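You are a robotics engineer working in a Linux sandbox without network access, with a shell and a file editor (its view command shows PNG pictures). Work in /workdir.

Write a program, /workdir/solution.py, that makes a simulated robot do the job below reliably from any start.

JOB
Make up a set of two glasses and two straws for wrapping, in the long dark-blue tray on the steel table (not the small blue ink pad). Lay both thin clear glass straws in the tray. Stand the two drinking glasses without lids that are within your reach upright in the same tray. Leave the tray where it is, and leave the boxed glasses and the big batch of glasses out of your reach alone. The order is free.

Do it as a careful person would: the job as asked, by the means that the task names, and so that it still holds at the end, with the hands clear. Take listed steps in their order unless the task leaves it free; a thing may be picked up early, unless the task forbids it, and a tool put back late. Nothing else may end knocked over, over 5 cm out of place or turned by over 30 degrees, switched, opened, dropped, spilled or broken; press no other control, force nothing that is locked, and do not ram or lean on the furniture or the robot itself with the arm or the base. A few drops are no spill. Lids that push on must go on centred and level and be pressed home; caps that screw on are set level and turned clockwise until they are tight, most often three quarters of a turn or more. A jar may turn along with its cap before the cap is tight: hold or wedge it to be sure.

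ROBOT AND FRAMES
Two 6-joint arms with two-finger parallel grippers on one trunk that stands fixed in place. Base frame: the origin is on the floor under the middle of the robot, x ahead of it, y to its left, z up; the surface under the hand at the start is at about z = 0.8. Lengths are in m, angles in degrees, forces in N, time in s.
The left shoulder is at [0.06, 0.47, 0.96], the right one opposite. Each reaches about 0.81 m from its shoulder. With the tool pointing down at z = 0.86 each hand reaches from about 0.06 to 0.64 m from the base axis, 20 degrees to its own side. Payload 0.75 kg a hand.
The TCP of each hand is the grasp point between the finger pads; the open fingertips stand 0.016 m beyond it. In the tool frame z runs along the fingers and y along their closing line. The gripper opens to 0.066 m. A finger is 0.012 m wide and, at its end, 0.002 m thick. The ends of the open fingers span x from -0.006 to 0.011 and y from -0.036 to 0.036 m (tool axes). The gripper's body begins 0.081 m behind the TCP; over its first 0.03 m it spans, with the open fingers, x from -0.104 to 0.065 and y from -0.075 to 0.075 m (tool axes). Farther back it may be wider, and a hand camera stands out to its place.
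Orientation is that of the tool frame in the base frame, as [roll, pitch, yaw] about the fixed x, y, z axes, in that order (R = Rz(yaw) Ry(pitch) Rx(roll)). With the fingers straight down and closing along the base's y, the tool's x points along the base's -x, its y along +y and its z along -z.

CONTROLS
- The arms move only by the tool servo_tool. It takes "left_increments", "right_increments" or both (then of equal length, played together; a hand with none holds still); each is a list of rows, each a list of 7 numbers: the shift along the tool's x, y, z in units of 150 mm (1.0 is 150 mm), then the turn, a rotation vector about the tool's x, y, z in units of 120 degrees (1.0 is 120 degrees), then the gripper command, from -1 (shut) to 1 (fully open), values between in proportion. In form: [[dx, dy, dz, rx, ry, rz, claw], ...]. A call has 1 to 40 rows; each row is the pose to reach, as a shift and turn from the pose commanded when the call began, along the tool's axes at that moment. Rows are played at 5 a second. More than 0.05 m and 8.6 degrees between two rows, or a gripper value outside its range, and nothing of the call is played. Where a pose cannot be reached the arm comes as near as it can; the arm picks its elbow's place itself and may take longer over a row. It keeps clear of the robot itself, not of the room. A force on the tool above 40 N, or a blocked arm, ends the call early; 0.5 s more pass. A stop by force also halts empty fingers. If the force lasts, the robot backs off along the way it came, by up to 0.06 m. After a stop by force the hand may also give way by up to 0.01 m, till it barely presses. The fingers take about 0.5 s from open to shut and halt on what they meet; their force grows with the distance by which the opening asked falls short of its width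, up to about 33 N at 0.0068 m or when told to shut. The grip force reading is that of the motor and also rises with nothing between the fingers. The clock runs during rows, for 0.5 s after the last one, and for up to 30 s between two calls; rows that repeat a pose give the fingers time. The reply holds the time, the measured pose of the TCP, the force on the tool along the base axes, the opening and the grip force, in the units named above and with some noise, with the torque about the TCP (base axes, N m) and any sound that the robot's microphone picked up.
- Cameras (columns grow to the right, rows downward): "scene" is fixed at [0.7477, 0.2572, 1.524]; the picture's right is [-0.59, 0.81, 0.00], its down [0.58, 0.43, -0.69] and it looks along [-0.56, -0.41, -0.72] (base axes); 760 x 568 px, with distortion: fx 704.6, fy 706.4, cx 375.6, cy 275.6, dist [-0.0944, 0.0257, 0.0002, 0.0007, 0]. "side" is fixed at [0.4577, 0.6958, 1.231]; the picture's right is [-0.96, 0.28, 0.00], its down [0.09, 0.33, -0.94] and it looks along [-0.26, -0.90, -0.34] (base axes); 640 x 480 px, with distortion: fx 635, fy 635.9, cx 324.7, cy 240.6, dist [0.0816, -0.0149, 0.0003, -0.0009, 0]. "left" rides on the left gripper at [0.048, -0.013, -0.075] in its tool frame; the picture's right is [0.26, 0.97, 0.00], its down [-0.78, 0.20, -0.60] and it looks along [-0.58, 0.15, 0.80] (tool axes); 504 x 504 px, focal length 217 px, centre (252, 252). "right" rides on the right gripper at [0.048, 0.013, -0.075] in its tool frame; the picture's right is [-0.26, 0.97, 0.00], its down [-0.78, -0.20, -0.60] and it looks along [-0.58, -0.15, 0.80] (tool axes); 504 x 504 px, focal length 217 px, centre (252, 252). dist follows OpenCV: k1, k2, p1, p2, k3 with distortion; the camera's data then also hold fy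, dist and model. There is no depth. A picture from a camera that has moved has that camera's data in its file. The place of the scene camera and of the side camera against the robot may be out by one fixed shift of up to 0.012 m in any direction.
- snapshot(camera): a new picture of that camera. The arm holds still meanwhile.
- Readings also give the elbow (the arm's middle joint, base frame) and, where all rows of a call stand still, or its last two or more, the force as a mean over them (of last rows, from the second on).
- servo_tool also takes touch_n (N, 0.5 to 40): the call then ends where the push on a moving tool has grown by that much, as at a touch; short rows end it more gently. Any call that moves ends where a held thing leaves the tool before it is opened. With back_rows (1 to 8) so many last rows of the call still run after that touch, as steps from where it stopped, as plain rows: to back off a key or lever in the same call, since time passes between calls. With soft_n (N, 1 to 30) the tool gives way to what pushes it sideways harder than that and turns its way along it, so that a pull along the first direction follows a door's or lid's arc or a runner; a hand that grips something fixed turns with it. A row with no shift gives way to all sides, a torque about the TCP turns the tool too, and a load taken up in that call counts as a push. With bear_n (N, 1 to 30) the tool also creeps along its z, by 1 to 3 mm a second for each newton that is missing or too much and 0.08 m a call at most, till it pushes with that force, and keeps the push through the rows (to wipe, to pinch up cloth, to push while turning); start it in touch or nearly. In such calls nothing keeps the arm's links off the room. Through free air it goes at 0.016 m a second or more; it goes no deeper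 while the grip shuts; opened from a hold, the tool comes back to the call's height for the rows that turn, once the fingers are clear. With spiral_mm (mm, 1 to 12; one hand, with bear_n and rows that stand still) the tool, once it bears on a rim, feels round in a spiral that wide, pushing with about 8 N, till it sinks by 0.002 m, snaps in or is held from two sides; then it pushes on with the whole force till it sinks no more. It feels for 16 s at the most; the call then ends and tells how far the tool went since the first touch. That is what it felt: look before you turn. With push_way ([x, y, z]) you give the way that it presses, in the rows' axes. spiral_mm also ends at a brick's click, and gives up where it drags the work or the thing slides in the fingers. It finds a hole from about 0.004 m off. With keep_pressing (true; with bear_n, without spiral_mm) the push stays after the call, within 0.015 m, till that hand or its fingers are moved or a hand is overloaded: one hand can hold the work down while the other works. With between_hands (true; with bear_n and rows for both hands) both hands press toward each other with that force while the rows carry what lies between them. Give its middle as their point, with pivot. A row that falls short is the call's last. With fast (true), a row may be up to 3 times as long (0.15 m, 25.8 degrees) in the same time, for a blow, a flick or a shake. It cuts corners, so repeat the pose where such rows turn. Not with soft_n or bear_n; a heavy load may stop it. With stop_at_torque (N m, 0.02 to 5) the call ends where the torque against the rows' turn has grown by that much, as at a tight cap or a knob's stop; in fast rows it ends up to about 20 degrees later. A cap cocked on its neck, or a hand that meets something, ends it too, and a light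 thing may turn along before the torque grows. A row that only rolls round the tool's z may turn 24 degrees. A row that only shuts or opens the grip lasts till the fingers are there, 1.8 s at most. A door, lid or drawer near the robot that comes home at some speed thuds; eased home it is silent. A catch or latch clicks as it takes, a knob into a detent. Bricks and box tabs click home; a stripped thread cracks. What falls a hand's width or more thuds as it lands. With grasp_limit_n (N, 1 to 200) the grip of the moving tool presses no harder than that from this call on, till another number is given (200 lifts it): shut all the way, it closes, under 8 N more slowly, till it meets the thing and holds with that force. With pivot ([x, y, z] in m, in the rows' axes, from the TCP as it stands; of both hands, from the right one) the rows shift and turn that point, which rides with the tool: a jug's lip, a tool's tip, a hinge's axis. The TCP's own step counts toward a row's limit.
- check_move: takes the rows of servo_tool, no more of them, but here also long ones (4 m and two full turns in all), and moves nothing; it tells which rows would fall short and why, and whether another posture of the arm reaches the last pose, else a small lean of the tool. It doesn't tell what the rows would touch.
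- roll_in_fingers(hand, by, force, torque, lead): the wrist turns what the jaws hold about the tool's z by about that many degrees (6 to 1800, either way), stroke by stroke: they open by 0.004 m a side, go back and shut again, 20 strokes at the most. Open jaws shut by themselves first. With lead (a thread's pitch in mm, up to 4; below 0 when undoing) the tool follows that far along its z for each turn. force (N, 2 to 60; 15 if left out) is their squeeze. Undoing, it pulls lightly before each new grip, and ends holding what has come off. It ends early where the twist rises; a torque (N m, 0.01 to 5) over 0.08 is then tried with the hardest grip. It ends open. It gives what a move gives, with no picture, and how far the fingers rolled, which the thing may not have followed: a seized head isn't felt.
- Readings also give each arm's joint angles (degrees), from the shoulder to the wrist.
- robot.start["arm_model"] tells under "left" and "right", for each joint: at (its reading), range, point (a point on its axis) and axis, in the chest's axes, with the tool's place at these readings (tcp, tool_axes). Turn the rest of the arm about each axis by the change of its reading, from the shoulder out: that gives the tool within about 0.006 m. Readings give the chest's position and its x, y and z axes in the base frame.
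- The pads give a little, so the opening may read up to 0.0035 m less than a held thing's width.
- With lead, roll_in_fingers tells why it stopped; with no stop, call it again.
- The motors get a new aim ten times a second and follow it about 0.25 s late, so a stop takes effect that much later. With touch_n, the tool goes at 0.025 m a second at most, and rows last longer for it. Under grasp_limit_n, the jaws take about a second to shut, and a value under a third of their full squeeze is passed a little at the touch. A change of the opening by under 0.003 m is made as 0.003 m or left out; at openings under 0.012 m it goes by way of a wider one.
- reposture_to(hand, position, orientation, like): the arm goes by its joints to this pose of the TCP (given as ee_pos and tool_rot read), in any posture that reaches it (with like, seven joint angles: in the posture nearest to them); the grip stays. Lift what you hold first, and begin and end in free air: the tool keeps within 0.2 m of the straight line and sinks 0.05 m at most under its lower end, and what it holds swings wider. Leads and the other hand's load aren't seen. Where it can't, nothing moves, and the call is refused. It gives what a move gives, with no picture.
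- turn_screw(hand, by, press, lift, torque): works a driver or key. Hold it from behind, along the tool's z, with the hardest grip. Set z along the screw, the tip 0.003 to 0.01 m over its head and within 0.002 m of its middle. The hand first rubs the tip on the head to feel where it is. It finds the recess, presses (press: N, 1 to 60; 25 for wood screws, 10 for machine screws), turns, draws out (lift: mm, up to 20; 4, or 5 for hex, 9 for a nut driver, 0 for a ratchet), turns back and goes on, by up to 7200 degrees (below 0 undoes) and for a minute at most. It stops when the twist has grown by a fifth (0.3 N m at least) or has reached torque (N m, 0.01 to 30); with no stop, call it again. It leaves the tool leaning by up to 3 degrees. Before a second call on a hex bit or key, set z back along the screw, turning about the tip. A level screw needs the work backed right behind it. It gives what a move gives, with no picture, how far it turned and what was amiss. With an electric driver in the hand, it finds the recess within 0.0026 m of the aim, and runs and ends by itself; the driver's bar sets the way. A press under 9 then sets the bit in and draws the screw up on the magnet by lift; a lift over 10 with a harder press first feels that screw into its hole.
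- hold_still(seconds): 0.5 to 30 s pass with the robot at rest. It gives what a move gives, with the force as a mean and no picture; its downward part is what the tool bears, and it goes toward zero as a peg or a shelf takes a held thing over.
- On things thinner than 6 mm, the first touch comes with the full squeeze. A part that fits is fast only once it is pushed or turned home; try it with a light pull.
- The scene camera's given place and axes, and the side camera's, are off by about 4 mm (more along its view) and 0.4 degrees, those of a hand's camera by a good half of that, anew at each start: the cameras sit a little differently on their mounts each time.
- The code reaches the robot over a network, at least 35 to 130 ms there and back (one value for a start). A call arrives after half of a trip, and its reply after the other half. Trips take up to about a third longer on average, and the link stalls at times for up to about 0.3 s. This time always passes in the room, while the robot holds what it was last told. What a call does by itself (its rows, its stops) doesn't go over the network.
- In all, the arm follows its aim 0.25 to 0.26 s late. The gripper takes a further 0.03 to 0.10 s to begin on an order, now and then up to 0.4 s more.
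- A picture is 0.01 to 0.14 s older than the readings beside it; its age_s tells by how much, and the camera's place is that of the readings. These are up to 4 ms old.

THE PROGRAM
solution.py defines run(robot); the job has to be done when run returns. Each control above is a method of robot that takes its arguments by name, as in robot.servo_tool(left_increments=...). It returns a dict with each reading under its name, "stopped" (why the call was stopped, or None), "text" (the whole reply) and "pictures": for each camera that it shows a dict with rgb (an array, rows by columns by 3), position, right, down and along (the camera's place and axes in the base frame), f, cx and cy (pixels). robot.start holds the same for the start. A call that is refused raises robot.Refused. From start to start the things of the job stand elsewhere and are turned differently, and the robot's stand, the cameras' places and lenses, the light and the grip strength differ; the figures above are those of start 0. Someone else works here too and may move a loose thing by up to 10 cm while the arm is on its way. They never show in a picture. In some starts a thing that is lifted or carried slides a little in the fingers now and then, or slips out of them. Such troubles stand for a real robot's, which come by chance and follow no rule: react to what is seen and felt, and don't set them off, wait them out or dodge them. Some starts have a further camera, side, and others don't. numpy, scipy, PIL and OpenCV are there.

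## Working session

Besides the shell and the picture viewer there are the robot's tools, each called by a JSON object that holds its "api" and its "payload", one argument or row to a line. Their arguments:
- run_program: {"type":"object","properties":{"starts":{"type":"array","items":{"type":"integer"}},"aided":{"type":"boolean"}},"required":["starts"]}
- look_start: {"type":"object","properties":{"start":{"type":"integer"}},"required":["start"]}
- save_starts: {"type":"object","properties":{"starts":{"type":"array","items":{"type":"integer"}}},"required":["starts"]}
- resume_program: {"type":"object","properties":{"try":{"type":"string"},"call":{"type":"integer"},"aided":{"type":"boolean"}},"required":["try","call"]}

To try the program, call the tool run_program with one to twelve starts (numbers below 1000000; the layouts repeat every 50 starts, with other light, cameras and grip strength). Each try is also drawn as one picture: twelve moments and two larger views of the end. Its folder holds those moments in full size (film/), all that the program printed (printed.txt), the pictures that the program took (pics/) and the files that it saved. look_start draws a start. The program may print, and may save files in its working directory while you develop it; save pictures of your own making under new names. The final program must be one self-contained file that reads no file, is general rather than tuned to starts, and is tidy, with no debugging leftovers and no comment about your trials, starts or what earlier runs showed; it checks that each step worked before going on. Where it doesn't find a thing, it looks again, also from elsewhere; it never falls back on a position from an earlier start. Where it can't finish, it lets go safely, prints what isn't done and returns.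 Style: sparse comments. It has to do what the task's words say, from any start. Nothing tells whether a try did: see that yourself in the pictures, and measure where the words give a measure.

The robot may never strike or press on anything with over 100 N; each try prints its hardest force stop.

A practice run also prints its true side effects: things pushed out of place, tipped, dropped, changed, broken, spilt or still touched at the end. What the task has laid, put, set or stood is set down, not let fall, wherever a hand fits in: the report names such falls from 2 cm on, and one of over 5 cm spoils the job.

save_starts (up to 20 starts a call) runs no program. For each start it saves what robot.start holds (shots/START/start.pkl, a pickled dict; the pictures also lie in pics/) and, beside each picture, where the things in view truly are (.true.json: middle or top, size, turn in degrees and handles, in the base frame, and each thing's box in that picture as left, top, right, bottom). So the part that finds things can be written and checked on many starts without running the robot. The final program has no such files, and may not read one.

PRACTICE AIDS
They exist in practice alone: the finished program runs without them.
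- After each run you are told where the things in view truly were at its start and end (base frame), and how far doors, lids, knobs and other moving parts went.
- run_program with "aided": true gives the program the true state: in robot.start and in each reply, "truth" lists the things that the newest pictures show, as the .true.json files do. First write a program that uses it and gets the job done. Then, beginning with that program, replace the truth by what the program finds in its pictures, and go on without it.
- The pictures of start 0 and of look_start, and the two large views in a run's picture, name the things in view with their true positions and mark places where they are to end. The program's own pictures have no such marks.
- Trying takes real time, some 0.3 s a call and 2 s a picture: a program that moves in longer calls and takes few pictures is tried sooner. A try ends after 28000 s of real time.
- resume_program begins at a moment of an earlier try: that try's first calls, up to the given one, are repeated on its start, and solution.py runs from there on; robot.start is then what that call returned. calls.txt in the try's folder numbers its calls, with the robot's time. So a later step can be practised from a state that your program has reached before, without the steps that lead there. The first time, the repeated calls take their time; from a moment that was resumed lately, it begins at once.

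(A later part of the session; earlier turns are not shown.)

```bash
sed -n 760,1180p /workdir/solution.py
```

```text
    steps = np.diff(stances, axis=0)
    spans = np.maximum(np.linalg.norm(steps[:, :3], axis=1) / stride, np.linalg.norm(steps[:, 3:], axis=1) / turn)
    marks = np.r_[0, np.cumsum(spans + 1e-6)]
    count = np.arange(np.ceil(marks[-1]) + 2 * (gently and marks[-1] > 1))
    pace = np.minimum(np.minimum(count, count[::-1]) + 1, 3 if gently else 1)
    times = np.cumsum(pace) / pace.sum() * marks[-1]
    return [posed(s) for s in np.array([np.interp(times, marks, column) for column in np.transpose(stances)]).T]


class Arm:
    """Moves one hand to true poses, allowing for its joints' offsets, sag and friction."""

    def __init__(self, robot, rig, hand):
        self.robot, self.rig, self.hand, self.chain = robot, rig, hand, rig.chain[hand]
        self.side = 1 if hand == "left" else -1
        self.aperture, self.load = FULL_OPENING, None
        self.take(robot.start)
        self.way, self.trim = np.zeros(6), np.zeros((2, 6))
        self.commanded, self.lost = self.chain.tool(self.q), True

    def take(self, reply):
        self.stopped = reply.get("stopped") or ("out of reach" if "out of reach" in reply["text"] else None)
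        self.q = self.chain.joints(read_pose(reply, self.hand))
        self.angles, self.opening = list(reply[self.hand + "_joint angles"]), reply[self.hand + "_opening"]

    @property
    def pose(self):
        return self.chain.tool(self.q + self.rig.offset[self.hand])

    def joints(self, T):
        return self.chain.joints(T) - self.rig.offset[self.hand]

    def stance(self, T):
        """Position, yaw, pitch and roll, with the yaw inside the wrist's range."""
        yaw, roll, rest = Rotation.from_matrix(T[:3, :3]).as_euler("ZXY")
        turn = self.joints(T)[0]
        return np.r_[T[:3, 3], turn + wrap(yaw - turn), wrap(np.pi - rest), roll]

    def strain(self, T):
        """How awkward a pose is; infinite where the arm can't take it."""
        _, lean, elbow, twist, wrist, roll = np.degrees(self.joints(T))
        if not (lean < 79 and 17 < elbow < 150 and abs(twist) < 110 and 12 < wrist < 122 and abs(roll) < 165):
            return np.inf
        stretch = max(0, 55 - elbow) ** 2 / 200 + max(0, 40 - elbow) ** 2 / 25
        return stretch + max(0, wrist - 108) / 10 + max(0, abs(roll) - 140) / 20

    def aim(self, q):
        """The angles to ask for so that the joints stop at q, coming the way that they are going."""
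        out = np.array([1, self.chain.upper * np.sin(q[1]) + self.chain.fore * np.sin(q[1] + q[2])])
        return q + out @ SAG + self.trim[0] + self.way * (out @ FRICTION + self.trim[1])

    def anchor(self):
        """Rows count from the commanded pose, which is only known roughly at first and after a stop."""
        self.way, self.lost = np.zeros(6), False
        T = self.chain.tool(self.aim(self.q))
        angles = Rotation.from_matrix(T[:3, :3]).as_euler("xyz", degrees=True)
        with contextlib.suppress(self.robot.Refused):
            self.take(self.robot.reposture_to(hand=self.hand, position=T[:3, 3].tolist(),
                                              orientation=angles.tolist(), like=self.angles))
            self.commanded = self.chain.tool(self.q) if self.stopped else T

    def play(self, commands, **options):
        """Sends commanded poses; False where a call ended early."""
        claw = float(np.clip(2 * self.aperture / FULL_OPENING - 1, -1, 1))
        while commands:
            rows, last = [], self.commanded
            while commands and len(rows) < 40:
                distance, angle = gap(last, commands[0])
                parts = np.ceil(max(distance / 0.048, angle / np.radians(8.3)))
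                last = commands.pop(0) if parts <= 1 else last @ nudge(step_between(last, commands[0]) / parts)
                rows.append([*(step_between(self.commanded, last) / ROW_UNITS).tolist(), claw])
            self.take(self.robot.servo_tool(**{self.hand + "_increments": rows}, **options))
            self.commanded = last
            if self.stopped:
                self.commanded, self.lost = self.chain.tool(self.q), True
                return False
        return True

    def trace(self, poses):
        if self.lost:
            self.anchor()
        commands, before = [], self.q
        for T in poses:
            q = before + wrap(self.joints(T) - before)
            self.way = np.clip(self.way + (q - before) / np.radians(0.06), -1, 1)
            commands.append(self.chain.tool(self.aim(q)))
            before = q
        return self.play(commands + commands[-1:])

    def follow(self, *path, speed):
        stances = [self.stance(T) for T in (self.pose, *path)]
        poses = along_path(stances, speed / 5, np.radians(min(6.4, 52 * speed)), gently=True)
        if self.trace(poses):
            return True
        # With the elbow nearly straight, the joints' friction alone can read as too much force.
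        if "force" in self.stopped and self.q[2] < STRETCHED:
            return self.trace(poses[np.argmin([gap(self.pose, T)[0] for T in poses]):])
        return False

    def move(self, *path, speed=0.18):
        """Goes through free air, and learns from what it falls short by."""
        if not self.follow(*path, speed=speed):
            raise Trouble(f"the {self.hand} arm was stopped: {self.stopped}")
        if gap(self.pose, path[-1])[0] > 0.025:
            raise Trouble(f"the {self.hand} arm is held up")
        miss = wrap(self.joints(path[-1]) - self.q) * (np.abs(self.way) == 1)
        self.trim = np.clip(self.trim + [0.45 * miss, 0.2 * miss * self.way], -TRIM_LIMIT, TRIM_LIMIT)

    def settle(self, T, tolerance=0.0015):
        for _ in range(3):
            if gap(self.pose, T)[0] > tolerance:
                self.move(T, speed=0.05)

    def grip(self, aperture, rows=4, **options):
        self.aperture = aperture
        return self.play([self.commanded] * rows, **options)


# ---------------------------------------------------------------- planning

TIP = np.array([0.005, 0.0, 0.016])
BODY = lattice(np.linspace(-0.104, 0.07, 8), np.linspace(-0.075, 0.075, 7), (-0.075, -0.13))
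CRUISE, STRAW_LIFT, GLASS_LIFT, OVER_WALL = 1.0, 0.037, 0.026, 0.04
STRAW_LANE, LANE_ROLL = 0.044, np.radians(22)
STRAW_ALONGS, STRAW_PITCHES = (-0.075, -0.05, -0.03, 0, 0.03), np.radians([0, 10, 20, 30])
PINCH_R, PINCH_DEPTH, PINCH_APERTURE = 0.0315, 0.022, 0.03
GLASS_PITCHES = np.radians([10, 15, 20, 25, 30])
SLOTS = np.linspace(-0.068, 0.068, 11)
TOO_RISKY = 25

Glass = namedtuple("Glass", "rim axis")
StrawPlan = namedtuple("StrawPlan", "cost arm straw way along pitch roll aperture lane facing")
GlassPlan = namedtuple("GlassPlan", "cost arm glass spot pitch yaw spot_yaw")


class Block:
    """An upright obstacle. Coming within its margin costs, touching it costs its weight."""

    def __init__(self, frame, half, radius, top, margin, weight):
        self.frame, self.half, self.radius = frame, half, radius
        self.top, self.margin, self.weight = top, margin, weight

    def distance(self, points):
        out = np.abs(within(self.frame, points)[..., :2]) - self.half
        aside = np.linalg.norm(np.maximum(out, 0), axis=-1) + np.minimum(out.max(-1), 0) - self.radius
        above = points[..., 2] - self.top
        return np.hypot(np.maximum(aside, 0), np.maximum(above, 0)) + np.minimum(np.maximum(aside, above), 0)

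    def cost(self, points):
        return self.weight * np.maximum(1 - self.distance(points).min(-1) / self.margin, 0) ** 2


# The robot's own stand, and the sides of the table where other equipment is kept.
SURROUNDINGS = [Block(pose([-0.33, 0, 0]), (0.5, 1), 0, 0.88, 0.02, 25),
                Block(pose([0.62, -0.45, 0]), (0.1, 0.2), 0.04, 1.1, 0.05, 1.5),
                Block(pose([0.42, -0.45, 0]), (0.1, 0.25), 0.01, 0.84, 0.02, 0.5),
                Block(pose([0.45, 0.6, 0]), (0.1, 0.22), 0.01, 0.88, 0.02, 1.5)]


def glass_block(rim):
    return Block(pose(rim), (0, 0), GLASS_R, rim[2], 0.02, 30)


def straw_block(straw):
    top = straw_line(straw)[:, 2].max() + STRAW_R
    return Block(flat_pose(*straw[:2, 3], yaw_of(straw)), (STRAW_HALF, 0), STRAW_R, top, 0.007, 4)


def wall_blocks(tray, weight=1):
    return [Block(tray @ pose(np.r_[way * (TRAY_HALF - 0.003), 0]), np.abs(way[::-1]) * TRAY_HALF, 0.003,
                  TABLE + TRAY_TOP, 0.004, weight) for way in np.r_[np.eye(2), -np.eye(2)]]


def hand_points(aperture):
    levels = np.array([finger_corners(side, aperture).reshape(3, 4, 3) for side in (-1, 1)])
    shares = np.linspace(0, 1, 5)[:, None, None, None, None]
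    return np.r_[BODY, (levels[:, :-1] * (1 - shares) + levels[:, 1:] * shares).reshape(-1, 3)]


def arm_links(arm):
    """Clouds of points whose hulls cover the upper arm, the forearm and the hand."""
    shoulder, elbow, wrist = arm.chain.links(arm.q)[0][1:4, None] + lattice(*[(-0.05, 0.05)] * 3)
    return np.r_[shoulder, elbow], np.r_[elbow, wrist], np.r_[wrist, carried(arm.pose, hand_points(arm.opening))]


def between_fingers(aperture):
    return lattice((-0.004, 0.013), np.linspace(-0.5, 0.5, 9) * (aperture - 0.004), (0.017, 0.008, 0))


def straw_points(straw):
    return carried(straw, lattice(np.linspace(-0.11, 0.11, 15), (-STRAW_R, STRAW_R), (-STRAW_R,)))


def glass_points(rim):
    return rim + np.array([GLASS_R * heading(a) - h * UP for a in np.arange(16) * np.pi / 8 for h in (0, GLASS_HEIGHT)])


def risks(arm, poses, points, blocks):
    """For each pose, its strain plus how near the forearm and the points on the tool come to the blocks."""
    T = np.array(poses)
    wrist = T[:, :3, 3] - arm.chain.hand * T[:, :3, 2]
    back = unit((arm.chain.shoulder - wrist) * [1, 1, 0]) + 0.2 * UP
    forearm = wrist[:, None] + np.linspace(0, 0.15, 4)[:, None] * back[:, None] - 0.035 * UP
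    world = np.concatenate([points @ T[:, :3, :3].transpose(0, 2, 1) + T[:, None, :3, 3], forearm], 1)
    return np.array([arm.strain(one) for one in T]) + sum(block.cost(world) for block in blocks)


def overhead(arm, T):
    """The pose at cruising height above another, drawn in as far as the arm needs."""
    inward = unit((arm.chain.shoulder - T[:3, 3]) * [1, 1, 0])
    options = [shifted(T, max(CRUISE - T[2, 3], 0) * UP + pull * inward) for pull in np.arange(0, 0.16, 0.01)]
    return next((o for o in options if arm.strain(o) < max(arm.strain(T), 1) + 1), options[-1])


def route(arm, start, goal, points, blocks, level):
    """A clear way, over the top or else level: its worst risk and its poses."""
    first, last = arm.stance(start), arm.stance(goal)
    if level:
        vias = np.array([first + (last - first) * share for share in (1 / 3, 2 / 3)])
    else:
        vias = np.array([arm.stance(overhead(arm, T)) for T in (start, goal)])
    floor = risks(arm, [start, goal], points, blocks).max()

    def rate(vias):
        path = along_path([first, *vias, last], 0.012, np.radians(5))
        values = risks(arm, path, points, blocks)
        return values.max() + 0.02 * values.sum() + 0.03 * len(path), values.max()

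    random, (cost, worst) = np.random.default_rng(0), rate(vias)
    spread = np.array([0.05, 0.05, 0, 0.4, 0, 0] if level else [0.03, 0.03, 0.02, 0.2, 0.1, 0])
    for _ in range(150):
        if worst < floor + 1:
            break
        trial = vias + random.normal(size=(random.integers(1, 3), 6)) * spread * random.uniform(0.2, 1.5)
        rating = rate(trial)
        if rating[0] < cost:
            vias, (cost, worst) = trial, rating
    return worst, [posed(via) for via in vias] + [goal]


def reaching(point, R, depth):
    """The tool's pose with a point between the fingers, that deep behind their tips."""
    return pose(point - R @ (TIP - depth * UP), R)


def straw_grip(straw, along, pitch, roll):
    """The camera faces along the straw's x axis."""
    R = straw[:3, :3] @ pointing_down(0, pitch, roll)
    return reaching(carried(straw, np.array([along, 0, 0])), R, STRAW_R - 0.006 * np.sin(abs(pitch)))


def aloft(straw, along):
    """A straw as it is carried, with its longer end the higher, since that droops."""
    return flat_pose(*straw[:2, 3], yaw_of(straw), TABLE + STRAW_R + STRAW_LIFT) @ pose(0, rot_y(1.4 * along))


def lane_grips(tray, lane, facing, along, pitch):
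    """The straw is shown over the tray's dark floor, held over its lane, and laid with the fingers leaning outward."""
    shown, laid = (tray @ flat_pose(0, share * lane * STRAW_LANE, np.pi * (facing < 0), FLOOR + STRAW_R - TABLE)
                   for share in (0.3, 1))
    return [straw_grip(straw, along, pitch, share * lane * facing * LANE_ROLL)
            for straw, share in ((aloft(shown, along), 0.3), (aloft(laid, along), 1), (laid, 1))]


def laying(tray, plan):
    return lane_grips(tray, plan.lane, plan.facing, plan.along, plan.pitch)


def carrying(plan):
    """The tool's pose with the straw just lifted, and the straw's points in the tool's frame."""
    straw = aloft(plan.straw @ plan.way, plan.along)
    grip = straw_grip(straw, plan.along, plan.pitch, plan.roll)
    return grip, within(grip, straw_points(straw))


def straw_picks(arm, tray, straw, along, pitch, blocks):
    """The few best ways to close the fingers on a straw at one point, with no wall between them."""
    options = list(itertools.product((np.eye(4), flat_pose(0, 0, np.pi)), np.radians([0, -12, 12, -22, 22])))
    grips, picks = [straw_grip(straw @ way, along, pitch, roll) for way, roll in options], []
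    # Wide fingers drag the tray as they close on its floor; when they lean, one of them stays too high.
    for aperture, extra in ((0.032, 3 * lies_in(tray, straw)), (0.02, 1), (0.015, 3)):
        gaps = np.array([carried(grip, between_fingers(aperture)) for grip in grips])
        costs = risks(arm, grips, hand_points(aperture), blocks + wall_blocks(tray))
        costs += extra + sum(wall.cost(gaps) for wall in wall_blocks(tray, 6))
        picks += [(cost + 14 * roll ** 2 + (aperture * roll / 0.0095) ** 4, grip, way, roll, aperture)
                  for cost, grip, (way, roll) in zip(costs, grips, options)]
    return sorted(picks, key=lambda pick: pick[0])[:6]


def plan_straw(arms, tray, straw, lane, blocks):
    """The best way to take a straw to one side of the tray, or None."""
    plans = []
    for arm, along, pitch in itertools.product(arms, STRAW_ALONGS, STRAW_PITCHES):
        picks = straw_picks(arm, tray, straw, along, pitch, blocks)
        for facing in (-1, 1):
            poses = lane_grips(tray, lane, facing, along, pitch)
            base = risks(arm, poses, hand_points(0.014), blocks).max() + 12 * (pitch - np.radians(12)) ** 2
            base += max(50 * (along + 0.05), -150 * (along + 0.05))
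            for cost, grip, way, roll, aperture in picks:
                cost += base + 0.5 * (arm.stance(poses[-1])[3] - arm.stance(grip)[3]) ** 2
                plans.append(StrawPlan(cost, arm, straw, way, along, pitch, roll, aperture, lane, facing))
    best = None
    for plan in sorted(plans, key=lambda p: p.cost)[:12]:
        if plan.cost < (best.cost if best else TOO_RISKY):
            start, load = carrying(plan)
            worst, _ = route(plan.arm, start, laying(tray, plan)[0], np.r_[hand_points(0.008), load], blocks, True)
            if plan.cost + worst / 2 < (best.cost if best else TOO_RISKY):
                best = plan._replace(cost=plan.cost + worst / 2)
    return best


def glass_grip(arm, rim, yaw, pitch):
    """One finger inside the rim and one outside, with the glass on the arm's own side of the hand."""
    R = pointing_down(yaw, pitch)
    return reaching(rim - arm.side * PINCH_R * R[:, 1] - PINCH_DEPTH / 2 * np.cos(pitch) * UP, R, PINCH_DEPTH / 2)


def glass_grips(arms, rim, blocks):
    """For each arm and pitch, the least risk of working a glass at that place, and the yaw for it."""
    grips = {}
    for arm, pitch in itertools.product(arms, GLASS_PITCHES):
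        away = rim - arm.chain.shoulder
        turns = np.radians(np.arange(-75, 76, 15))
        yaws = np.arctan2(away[1], away[0]) + turns
        poses = [shifted(glass_grip(arm, rim, yaw, pitch), z * UP) for z in (0, OVER_WALL) for yaw in yaws]
        costs = risks(arm, poses, hand_points(PINCH_APERTURE), blocks).reshape(2, -1).max(0) + 0.2 * turns ** 2
        grips[arm, pitch] = costs.min(), yaws[costs.argmin()]
    return grips


def plan_transfer(glass, picks, spot, places):
    plans = [GlassPlan(picks[key][0] + places[key][0] + 12 * (key[1] - GLASS_PITCHES[0]) ** 2 + 3,
                       key[0], glass, spot, key[1], picks[key][1], places[key][1]) for key in picks]
    return min(plans, key=lambda plan: plan.cost)


def slots_in(tray, straws):
    """Places for a glass's rim in the tray, midway between the straws, each with its cost."""
    lines = [straw_line(straw, 41) for straw in straws]
    lines = [within(tray, line) for line in lines if beyond_tray(tray, line).min() < 0]
    slots = []
    for x in SLOTS:
        sides = [line[np.abs(line[:, 0] - x).argmin(), 1] for line in lines]
        left, right = (min([side * y for y in sides if side * y > 0], default=STRAW_LANE) for side in (1, -1))
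        aside = np.clip((left - right) / 2, -0.008, 0.008)
        overlap = max(GLASS_R + STRAW_R - min(left - aside, right + aside), 0)
        rim = carried(tray, np.array([x, aside, FLOOR + GLASS_HEIGHT - TABLE]))
        slots.append((rim, (x / SLOTS[-1]) ** 6 + (overlap / 0.004) ** 3))
    return slots


def plan_glasses(arms, slots, loose, standing, spots):
    """The first move of the best way to bring the loose glasses to the slots, by way of a spot if need be."""
    slots, slot_costs = zip(*slots)
    blocks = SURROUNDINGS + [glass_block(glass.rim) for glass in standing]
    at_slots = [glass_grips(arms, rim, blocks) for rim in slots]
    at_spots = [glass_grips(arms, rim, blocks) for rim in spots]
    onward = [[plan_transfer(None, picks, slot, places).cost for picks in at_spots]
              for slot, places in zip(slots, at_slots)]
    moves = []
    for glass in loose:
        picks = glass_grips(arms, glass.rim, blocks + [glass_block(other.rim) for other in loose if other is not glass])
        relays = [plan_transfer(glass, picks, spot, places) for spot, places in zip(spots, at_spots)]
        moves.append([min([plan_transfer(glass, picks, slot, places)]
                          + [relay._replace(cost=relay.cost + rest) for relay, rest in zip(relays, rests)],
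                          key=lambda plan: plan.cost) for slot, places, rests in zip(slots, at_slots, onward)])

    def cost(choice):
        rims = [glass.rim for glass in standing] + [slots[k] for k in choice]
        crowding = sum(glass_block(a).cost(glass_points(b)) for a, b in itertools.combinations(rims, 2))
        return crowding + sum(ways[k].cost + slot_costs[k] for ways, k in zip(moves, choice))

    choice = min(itertools.product(range(len(slots)), repeat=len(loose)), key=cost)
    plans = [ways[k] for ways, k in zip(moves, choice) if ways[k].cost < TOO_RISKY]
    return max(plans, key=lambda plan: plan.spot[0], default=None) if cost(choice) < 2 * TOO_RISKY else None


# ---------------------------------------------------------------- the job

# Places of the left hand (x, y, z, yaw, pitch, roll) that show the table from many sides; mirrored for the right.
PARK = (0.24, 0.42, 1.1, -35, 0, 0)
SURVEY = ((0.23, 0.26, 1.04, -100, 15, 30), (0.36, 0.13, 1.05, -150, -10, -5), (0.29, 0.18, 1.03, -90, -25, 15),
          (0.21, 0.21, 1.03, -90, -20, 30), (0.34, 0.0, 1.03, -30, 25, 20), (0.36, 0.09, 1.03, 60, -25, -15),
          (0.23, 0.08, 1.05, 70, -20, -25), (0.33, 0.15, 1.03, -20, 0, -30))
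ALL_THINGS = Block(np.eye(4), (2, 2), 0, TABLE + GLASS_HEIGHT, 0.03, 30)
STRAW_SEEN, LAID_SEEN, GLASS_SEEN, TRAY_SEEN = 0.22, 0.09, 0.24, 0.3
STRAW_HOLD, GLASS_HOLD = (0.0053, 0.0082), (0.0012, 0.012)
LOOKING_APERTURE = 0.038
STRAW_HOVER, GLASS_HOVER, SEATING = 0.034 * UP, (PINCH_DEPTH + 0.014) * UP, 0.004 * UP
UPRIGHT, RAISED = np.radians(4), 0.007
ROUNDS, MOVES = 12, 10

Load = namedtuple("Load", "home points")


def mirrored(arm, place):
    x, y, z, yaw, pitch, roll = place
    return posed(np.r_[x, arm.side * y, z, np.radians([arm.side * yaw, pitch, arm.side * roll])])


def without(things, *gone):
    return [thing for thing in things if not any(thing is one for one in gone)]


def same_straw(one, other):
    aside = within(flat_pose(*one[:2, 3], yaw_of(one)), straw_line(other))
    return np.abs(aside[:, 1]).max() < 0.018 and abs(aside[:, 0].mean()) < 0.18


def holding(held, rim, yaw, pitch):
    """The tool's pose that has the held glass upright with its rim at that place."""
    R = pointing_down(yaw, pitch)
    R = leaning(R @ held[:3, 2]).T @ R
    return pose(rim - R @ held[:3, 3], R)


class Job:
    def __init__(self, robot):
        self.robot, self.rig = robot, Rig(robot.start)
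        self.arms = [Arm(robot, self.rig, hand) for hand in HANDS]
        self.random = np.random.default_rng(0)
```

```bash
sed -n 1180,1600p /workdir/solution.py
```

```text
        self.random = np.random.default_rng(0)
        self.tray, self.front, self.straws, self.glasses = None, None, [], []
        self.doubted, self.vacated = [], []

    # Looking

    def look(self, camera):
        reply = self.robot.snapshot(camera=camera)
        opening = {arm.hand: arm.opening for arm in self.arms}.get(camera)
        return self.rig.view(camera, reply["pictures"][camera], opening)

    def tour(self, vary):
        for arm in self.arms:
            self.park(arm)
        views = [self.look(camera) for camera in self.robot.start["pictures"] if camera not in HANDS]
        for arm in self.arms:
            arm.aperture = FULL_OPENING
            for place in SURVEY:
                changes = self.random.uniform(-1, 1, (8, 6)) * [0.03, 0.04, 0, 15, 5, 5] * vary
                options = [mirrored(arm, place + change) for change in changes]
                self.travel(arm, next((T for T in options if arm.strain(T) < 1), mirrored(arm, place)), [ALL_THINGS])
                views.append(self.look(arm.hand))
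            self.park(arm)
        return views

    def survey(self, again):
        views = self.tour(vary=again)
        self.tray = self.locate_tray(views)
        self.front = table_front(work_chart(views, TABLE + STRAW_R))
        self.glasses = self.locate_glasses(views)
        self.straws = self.locate_straws(views, again)

    def locate_tray(self, views):
        guesses = [guess for guess in (self.tray, find_tray(views)) if guess is not None]
        if not guesses:
            raise Trouble("the tray was not found")
        guess = max(guesses, key=lambda one: self.rig.fit(views, one)[1])
        tray, share = self.rig.fit(views, guess, learn=self.tray is None)
        if share < 1.5 * TRAY_SEEN:
            raise Trouble("the tray was not seen clearly")
        return tray

    def locate_glasses(self, views):
        """The open glasses, looked for at the table's level and then as if they stood on a straw."""
        glasses = []
        for foot in ((TABLE + FLOOR) / 2, FLOOR + 2 * STRAW_R):
            for rim, strength in find_glasses(work_chart(views, foot + GLASS_HEIGHT), glasses):
                if strength > GLASS_SEEN:
                    seeing = [view for view in views if view.sees(view.project(glass_points(rim))).mean() > 0.7]
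                    nearest = sorted(seeing or views, key=lambda view: np.linalg.norm(view.eye - rim))[:4]
                    glasses.append(self.glass_at(*fit_glass(nearest, rim, UP, (0.006, 0.006, 0.006), 0.15)[:2]))
            if len(glasses) == 2:
                break
        return glasses

    def glass_at(self, rim, axis):
        """A glass that neither leans nor is raised stands squarely on the table or the tray's floor."""
        level = GLASS_HEIGHT + (FLOOR if beyond_tray(self.tray, rim) < 0 else TABLE)
        if tilt(axis) > UPRIGHT or rim[2] > level + RAISED:
            return Glass(rim, axis)
        return Glass(np.r_[rim[:2], level], UP)

    def locate_laid(self, views):
        return [straw for straw, strength in straws_in_tray(views, self.tray)
                if strength > LAID_SEEN and lies_in(self.tray, straw)]

    def locate_straws(self, views, may_lean):
        straws = self.locate_laid(views)
        if len(straws) < 2:
            for view in views:
                hide_walls(view, self.tray)
            found = [(refit_straw(views, straw, (0.05, 0.004), 0.03)[0], strength)
                     for straw, strength in straws_at(views, self.tray, TABLE + STRAW_R, straws)]
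            if may_lean:
                lines = straws_at(views, self.tray, TABLE + TRAY_HEIGHT, straws)
                found += [leaning_straw(views, self.tray, line) for line, _ in lines + found]
            for straw, strength in sorted(found, key=lambda one: -one[1]):
                if strength > STRAW_SEEN and not any(same_straw(straw, other) for other in straws):
                    straws.append(straw)
        return straws[:2]

    def tray_from(self, view):
        """The tray as this one picture shows it, which takes out what error is left in the arm."""
        for reaches in (NEAR_REACHES, FAR_REACHES):
            tray, share = self.rig.fit([view], self.tray, reaches)
            seen_from = view.T
            self.rig.place(view)
            tray = view.T @ np.linalg.inv(seen_from) @ tray
            if share > TRAY_SEEN and gap(tray, self.tray)[0] < 0.015:
                return flat_pose(*tray[:2, 3], yaw_of(tray), TABLE)
        if not TRAY_SEEN / 2 < share <= TRAY_SEEN:
            self.doubt("tray", self.tray[:3, 3])
        return self.tray

    def check_glasses(self):
        """The glasses that the arms don't hide from the scene camera have to be where they were."""
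        view = self.look("scene")
        for arm in self.arms:
            for link in arm_links(arm):
                view.hide(link)
        for glass in self.glasses:
            if (view.sees(view.project(glass_points(glass.rim)[::2])).mean() > 0.7
                    and fit_glass([view], *glass, (0.005, 0.005, 0.003), 0.03)[2] < GLASS_SEEN):
                self.doubt("glass", glass.rim)

    def doubt(self, name, place):
        """Calls for a new survey, unless one has already found the thing at this place again."""
        if not any(name == other and np.linalg.norm(place - where) < 0.015 for other, where in self.doubted):
            self.doubted.append((name, place))
            raise Trouble(f"the {name} is not where it was")

    # How far the job is

    def standing(self):
        return [glass for glass in self.glasses if beyond_tray(self.tray, glass.rim) < 0.008 - GLASS_R
                and tilt(glass.axis) < UPRIGHT and glass.rim[2] < FLOOR + GLASS_HEIGHT + RAISED]

    def laid(self):
        """The straws in the tray that are out of the way of the glasses yet to come."""
        room = (0.033, 0.028, 0.0)[len(self.standing())]
        return [straw for straw in self.straws if lies_in(self.tray, straw)
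                and (self.lane_of(straw) * within(self.tray, straw_line(straw, 7)[1:-1])[:, 1]).min() > room]

    def lane_of(self, straw):
        return 1 if within(self.tray, straw[:3, 3])[1] > 0 else -1

    def done(self):
        return len(self.laid()) == len(self.standing()) == 2

    # Going about

    def blocks(self, *but):
        return (SURROUNDINGS + [glass_block(glass.rim) for glass in without(self.glasses, *but)]
                + [straw_block(straw) for straw in without(self.straws, *but, *self.laid())])

    def way(self, arm, start, goal, blocks):
        points = hand_points(arm.aperture) if arm.load is None else np.r_[hand_points(arm.opening), arm.load.points]
        worst, path = route(arm, start, goal, points, blocks, level=arm.load is not None)
        if worst > TOO_RISKY + risks(arm, [start], points, blocks)[0]:
            raise Trouble(f"the {arm.hand} arm has no clear way")
        return path

    def travel(self, arm, goal, blocks, speed=0.18):
        arm.move(*self.way(arm, arm.pose, goal, blocks), speed=speed)

    def over_the_top(self, arm, goal):
        return route(arm, arm.pose, goal, hand_points(arm.aperture), self.blocks(), level=False)[1]

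    def park(self, arm):
        goal = mirrored(arm, PARK)
        if gap(arm.pose, goal)[0] > 0.03:
            arm.move(*self.over_the_top(arm, goal))

    def approach(self, arm, goal, aperture):
        self.park(*without(self.arms, arm))
        if arm.pose[2, 3] < CRUISE - 0.05:
            arm.move(self.over_the_top(arm, goal)[0])
        arm.aperture = aperture
        self.travel(arm, goal, self.blocks() + wall_blocks(self.tray))
        self.check_glasses()

    def check_hold(self, arm, widths):
        if not widths[0] < arm.opening < widths[1]:
            raise Trouble(f"the {arm.hand} hand does not hold what it should")

    # Straws

    def next_straw(self, *away):
        """The best move of the farther loose straw, or None; the glasses in away are taken to be gone."""
        laid = self.laid()
        loose = sorted(without(self.straws, *laid), key=lambda straw: -straw[0, 3])
        lanes = {-1, 1} - {self.lane_of(straw) for straw in laid}
        plans = [{lane: plan_straw(self.arms, self.tray, straw, lane, self.blocks(straw, *away)) for lane in lanes}
                 for straw in loose]
        pairings = [[options[lane] for options, lane in zip(plans, order)]
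                    for order in itertools.permutations(lanes, len(loose))]
        return min(pairings, key=lambda pairing: sum(plan.cost if plan else 2 * TOO_RISKY for plan in pairing))[0]

    def confirm_straw(self, arm, straw):
        """The straw as the hand's camera shows it; from there, its ends are only seen roughly."""
        view = self.look(arm.hand)
        if lies_in(self.tray, straw):
            found, strength, _ = refit_straw([view], straw, (0.01, 0.01), 0.08, FloorChart)
        else:
            hide_walls(view, self.tray)
            found, strength, _ = refit_straw([view], straw, (0.11, 0.01), 0.08)
        along = within(found, straw[:3, 3])[0]
        if strength < 0.12 or not -0.035 < along < 0.015:
            self.doubt("straw", straw[:3, 3])
        return straw if strength < 0.12 else found @ pose([along, 0, 0])

    def pick_straw(self, plan):
        arm, straw, form = plan.arm, plan.straw @ plan.way, (plan.along, plan.pitch, plan.roll)
        self.approach(arm, shifted(straw_grip(straw, *form), STRAW_HOVER), LOOKING_APERTURE)
        for _ in range(2):
            straw = self.confirm_straw(arm, straw)
            grip = straw_grip(straw, *form)
            arm.settle(shifted(grip, STRAW_HOVER))
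        arm.grip(plan.aperture, 2)
        arm.move(shifted(grip, 0.008 * UP), speed=0.05)
        if arm.pose[2, 3] > grip[2, 3] + 0.016:
            raise Trouble("the fingers do not get down beside the straw")
        if not arm.follow(shifted(grip, -SEATING), speed=0.03):
            arm.follow(shifted(arm.pose, -SEATING), speed=0.03)
        raised, points = carrying(plan._replace(straw=straw, way=np.eye(4)))
        arm.load, self.straws = Load(grip, points), without(self.straws, plan.straw)
        arm.grip(0, 6, grasp_limit_n=15)
        self.check_hold(arm, STRAW_HOLD)
        arm.move(raised, speed=0.06)
        self.check_hold(arm, STRAW_HOLD)

    def held_along(self, views, plan):
        """Where along the straw the fingers really hold it."""
        guess = views[0].tool @ np.linalg.inv(straw_grip(np.eye(4), plan.along, plan.pitch, 0))
        straw, strength, _ = refit_straw(views, guess, (0.1, 0.006), 0.04, FloorChart)
        return plan.along - (within(guess, straw[:3, 3])[0] if strength > LAID_SEEN else 0)

    def lay_straw(self, plan):
        self.pick_straw(plan)
        arm, shown = plan.arm, laying(self.tray, plan)[0]
        self.travel(arm, shown, self.blocks(), speed=0.1)
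        self.check_hold(arm, STRAW_HOLD)
        views = [self.look(arm.hand), self.look("scene")]
        tray = self.tray_from(views[0])
        plan = plan._replace(along=self.held_along(views, plan))
        arm.load = Load(arm.load.home, carrying(plan)[1])
        _, above, lay = laying(tray, plan)
        self.travel(arm, above, self.blocks(), speed=0.07)
        arm.settle(above, 0.003)
        self.check_hold(arm, STRAW_HOLD)
        arm.move(shifted(lay, 0.01 * UP), speed=0.05)
        arm.settle(shifted(lay, 0.01 * UP))
        arm.follow(lay, speed=0.03)
        arm.grip(0.014)
        arm.load = None
        arm.move(shifted(lay, 0.002 * plan.lane * tray[:3, 1] + 0.01 * UP), speed=0.025)
        arm.move(shifted(lay, 0.03 * UP), shifted(shown, 0.017 * UP), speed=0.06)
        self.confirm_laid(arm, tray)

    def confirm_laid(self, arm, tray):
        views = [self.look(arm.hand), self.look("scene")]
        outside = [straw for straw in self.straws if not lies_in(self.tray, straw)]
        expected = len(self.straws) - len(outside) + 1
        tray, share = self.rig.fit(views, tray, NEAR_REACHES)
        if share > TRAY_SEEN:
            self.tray = tray
        inside = self.locate_laid(views)
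        if len(inside) != expected:
            raise Trouble("a straw does not lie in the tray as it should")
        self.straws = inside + outside

    # Glasses

    def free_spots(self):
        """Places for a glass on the bare table: between the arms, or where one has stood."""
        xs, ys = np.arange(self.front + 0.06, 0.44, 0.03), np.arange(-0.13, 0.171, 0.03)
        between = [spot for spot in lattice(xs, ys, [TABLE + GLASS_HEIGHT])
                   if beyond_tray(self.tray, spot) > GLASS_R + 0.025 and self.room_at(spot) > 0.02]
        return between + [spot for spot in self.vacated if self.room_at(spot, SURROUNDINGS) > 0.01]

    def room_at(self, spot, but=()):
        return min((block.distance(spot * [1, 1, 0]) for block in without(self.blocks(), *but)), default=1) - GLASS_R

    def next_glass(self):
        standing = self.standing()
        loose = without(self.glasses, *standing)
        if loose:
            return plan_glasses(self.arms, slots_in(self.tray, self.straws), loose, standing, self.free_spots())

    def make_room(self):
        """The move of a glass that stands in a straw's way, or None."""
        for away in [*itertools.combinations(self.glasses, 1), self.glasses]:
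            plan = self.next_straw(*away)
            if plan:
                start, load = carrying(plan)
                stances = [plan.arm.stance(T) for T in (start, *laying(self.tray, plan))]
                points = np.r_[hand_points(plan.aperture), load]
                swept = np.concatenate([carried(T, points) for T in along_path(stances, 0.03, 0.2)])
                moves = []
                for glass, spot in itertools.product(away, self.free_spots()):
                    picks, places = (glass_grips(self.arms, rim, self.blocks(glass)) for rim in (glass.rim, spot))
                    move = plan_transfer(glass, picks, spot, places)
                    moves.append(move._replace(cost=move.cost + min(glass_block(spot).cost(swept), TOO_RISKY / 2)))
                return min((move for move in moves if move.cost < TOO_RISKY), key=lambda m: m.cost, default=None)

    def confirm_glass(self, arm, glass):
        """Where the rim is; from above, the glass's lean shows too poorly to be measured anew."""
        rim, _, strength = fit_glass([self.look(arm.hand)], *glass, (0.016, 0.016, 0.005), 0.02)
        if strength < GLASS_SEEN:
            raise Trouble("the glass is not where it should be")
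        return self.glass_at(rim, glass.axis)

    def held_glass(self, view, guess):
        """The pose of the glass's rim in the hand."""
        rim, axis, strength = fit_glass([view], *(view.tool @ guess)[:3, [3, 2]].T, (0.012, 0.012, 0.025), 0.25, 0.03)
        if strength < 0.15:
            raise Trouble("the glass was not seen in the hand")
        return np.linalg.inv(view.tool) @ pose(rim, leaning(axis))

    def pick_glass(self, plan):
        """Lifts the glass; gives where it stood and how it sits in the hand."""
        arm = plan.arm
        self.approach(arm, shifted(glass_grip(arm, plan.glass.rim, plan.yaw, plan.pitch), GLASS_HOVER), PINCH_APERTURE)
        rim = self.confirm_glass(arm, plan.glass).rim
        grip = glass_grip(arm, rim, plan.yaw, plan.pitch)
        arm.settle(shifted(grip, GLASS_HOVER))
        arm.move(grip, speed=0.05)
        arm.settle(grip)
        arm.load, self.glasses = Load(grip, within(grip, glass_points(rim))), without(self.glasses, plan.glass)
        arm.grip(0, 6, grasp_limit_n=200)
        self.check_hold(arm, GLASS_HOLD)
        arm.move(shifted(grip, GLASS_LIFT * UP), speed=0.05)
        return rim, np.linalg.inv(grip) @ pose(rim)

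    def carry_to_tray(self, arm, goal):
        """Takes a load toward a goal, as far as it stays clear of the tray."""
        stances = [arm.stance(T) for T in (arm.pose, *self.way(arm, arm.pose, goal, self.blocks()))]
        clear = list(itertools.takewhile(lambda T: beyond_tray(self.tray, carried(T, arm.load.points)).min() > 0.02,
                                         along_path(stances, 0.01, 0.05)))
        if clear:
            arm.move(*clear, speed=0.12)

    def carry_over_wall(self, arm, goal):
        raised = shifted(arm.pose, (TABLE + OVER_WALL - carried(arm.pose, arm.load.points)[:, 2].min()) * UP)
        arm.move(raised, *self.way(arm, raised, goal, self.blocks() + wall_blocks(self.tray)), speed=0.2)

    def move_glass(self, plan):
        arm, spot = plan.arm, plan.spot
        home, held = self.pick_glass(plan)
        if beyond_tray(self.tray, home) > GLASS_R:
            self.vacated.append(home)

        def inspect(least_depth):
            nonlocal held
            self.check_hold(arm, GLASS_HOLD)
            view = self.look(arm.hand)
            held = self.held_glass(view, held)
            arm.load = Load(holding(held, home, plan.yaw, plan.pitch), carried(held, glass_points(np.zeros(3))))
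            if -within(held, TIP)[2] < least_depth:
                raise Trouble("the glass has slid in the fingers")
            return view

        def over(height):
            return holding(held, spot + height * UP, plan.spot_yaw, plan.pitch)

        inspect(PINCH_DEPTH / 2)
        arm.settle(shifted(arm.load.home, GLASS_LIFT * UP), 0.004)
        self.carry_to_tray(arm, over(GLASS_LIFT))
        height = GLASS_LIFT
        if gap(arm.pose, over(height))[0] > 0.015:
            inspect(PINCH_DEPTH / 2)
            height = OVER_WALL + TABLE + GLASS_HEIGHT - spot[2]
            self.carry_over_wall(arm, over(height))
        for height, next_height in ((height, 0.012), (0.012, -0.004)):
            view = inspect(-np.inf)
            if beyond_tray(self.tray, plan.spot) < 0:
                spot = carried(self.tray_from(view), within(self.tray, plan.spot))
            arm.settle(over(height))
            arm.follow(over(next_height), speed=0.035)
        if arm.pose[2, 3] > over(0.005)[2, 3]:
            raise Trouble("the glass does not get down")
        arm.grip(0.026)
        arm.load = None
        self.glasses.append(Glass(spot, UP))
        arm.move(shifted(arm.pose, GLASS_HOVER + 0.004 * UP), speed=0.05)
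        self.glasses[-1] = self.confirm_glass(arm, self.glasses[-1])
        if np.linalg.norm(self.glasses[-1].rim - spot) > 0.01:
            raise Trouble("the glass does not stand as it was put")

    # The whole

    def let_go(self, arm):
        """Puts back what the hand still holds, opens it and lifts it clear."""
        def level_with(T):
            return shifted(arm.pose, (T[2, 3] - arm.pose[2, 3]) * UP)

        if arm.opening > GLASS_HOLD[0]:
            above = shifted(arm.load.home, OVER_WALL * UP)
            if gap(level_with(above), above)[0] > 0.01:
                with contextlib.suppress(Trouble):
                    arm.settle(level_with(above), 0.003)
                    self.travel(arm, above, self.blocks(), speed=0.1)
            arm.follow(shifted(level_with(arm.load.home), -0.002 * UP), speed=0.03)
        arm.grip(0.024)
        arm.load = None
        arm.follow(shifted(arm.pose, 0.045 * UP), speed=0.05)

    def work(self):
        for _ in range(MOVES):
            if self.done():
                return
            plan = (self.next_straw() or self.make_room()) if without(self.straws, *self.laid()) else self.next_glass()
            if plan is None:
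                raise Trouble("nothing more can be moved")
            (self.lay_straw if isinstance(plan, StrawPlan) else self.move_glass)(plan)

    def run(self):
        short = 0
        for attempt in range(ROUNDS + 1):
            try:
                for arm in self.arms:
                    if arm.load:
                        self.let_go(arm)
                self.survey(again=attempt > 0)
                if self.done():
                    print("Both straws lie in the tray and both glasses stand in it.")
                    return
                # A thing that is missing is looked for twice more before the rest is done without it.
                short = short + 1 if len(self.straws) + len(self.glasses) < 4 else 0
                if attempt < ROUNDS and short not in (1, 2):
                    self.work()
            except (Trouble, self.robot.Refused) as trouble:
                print(f"Looking afresh: {trouble}.")
        print(f"Not done: {2 - len(self.laid())} straws and {2 - len(self.standing())} glasses are not in the tray.")


def run(robot):
    Job(robot).run()
```

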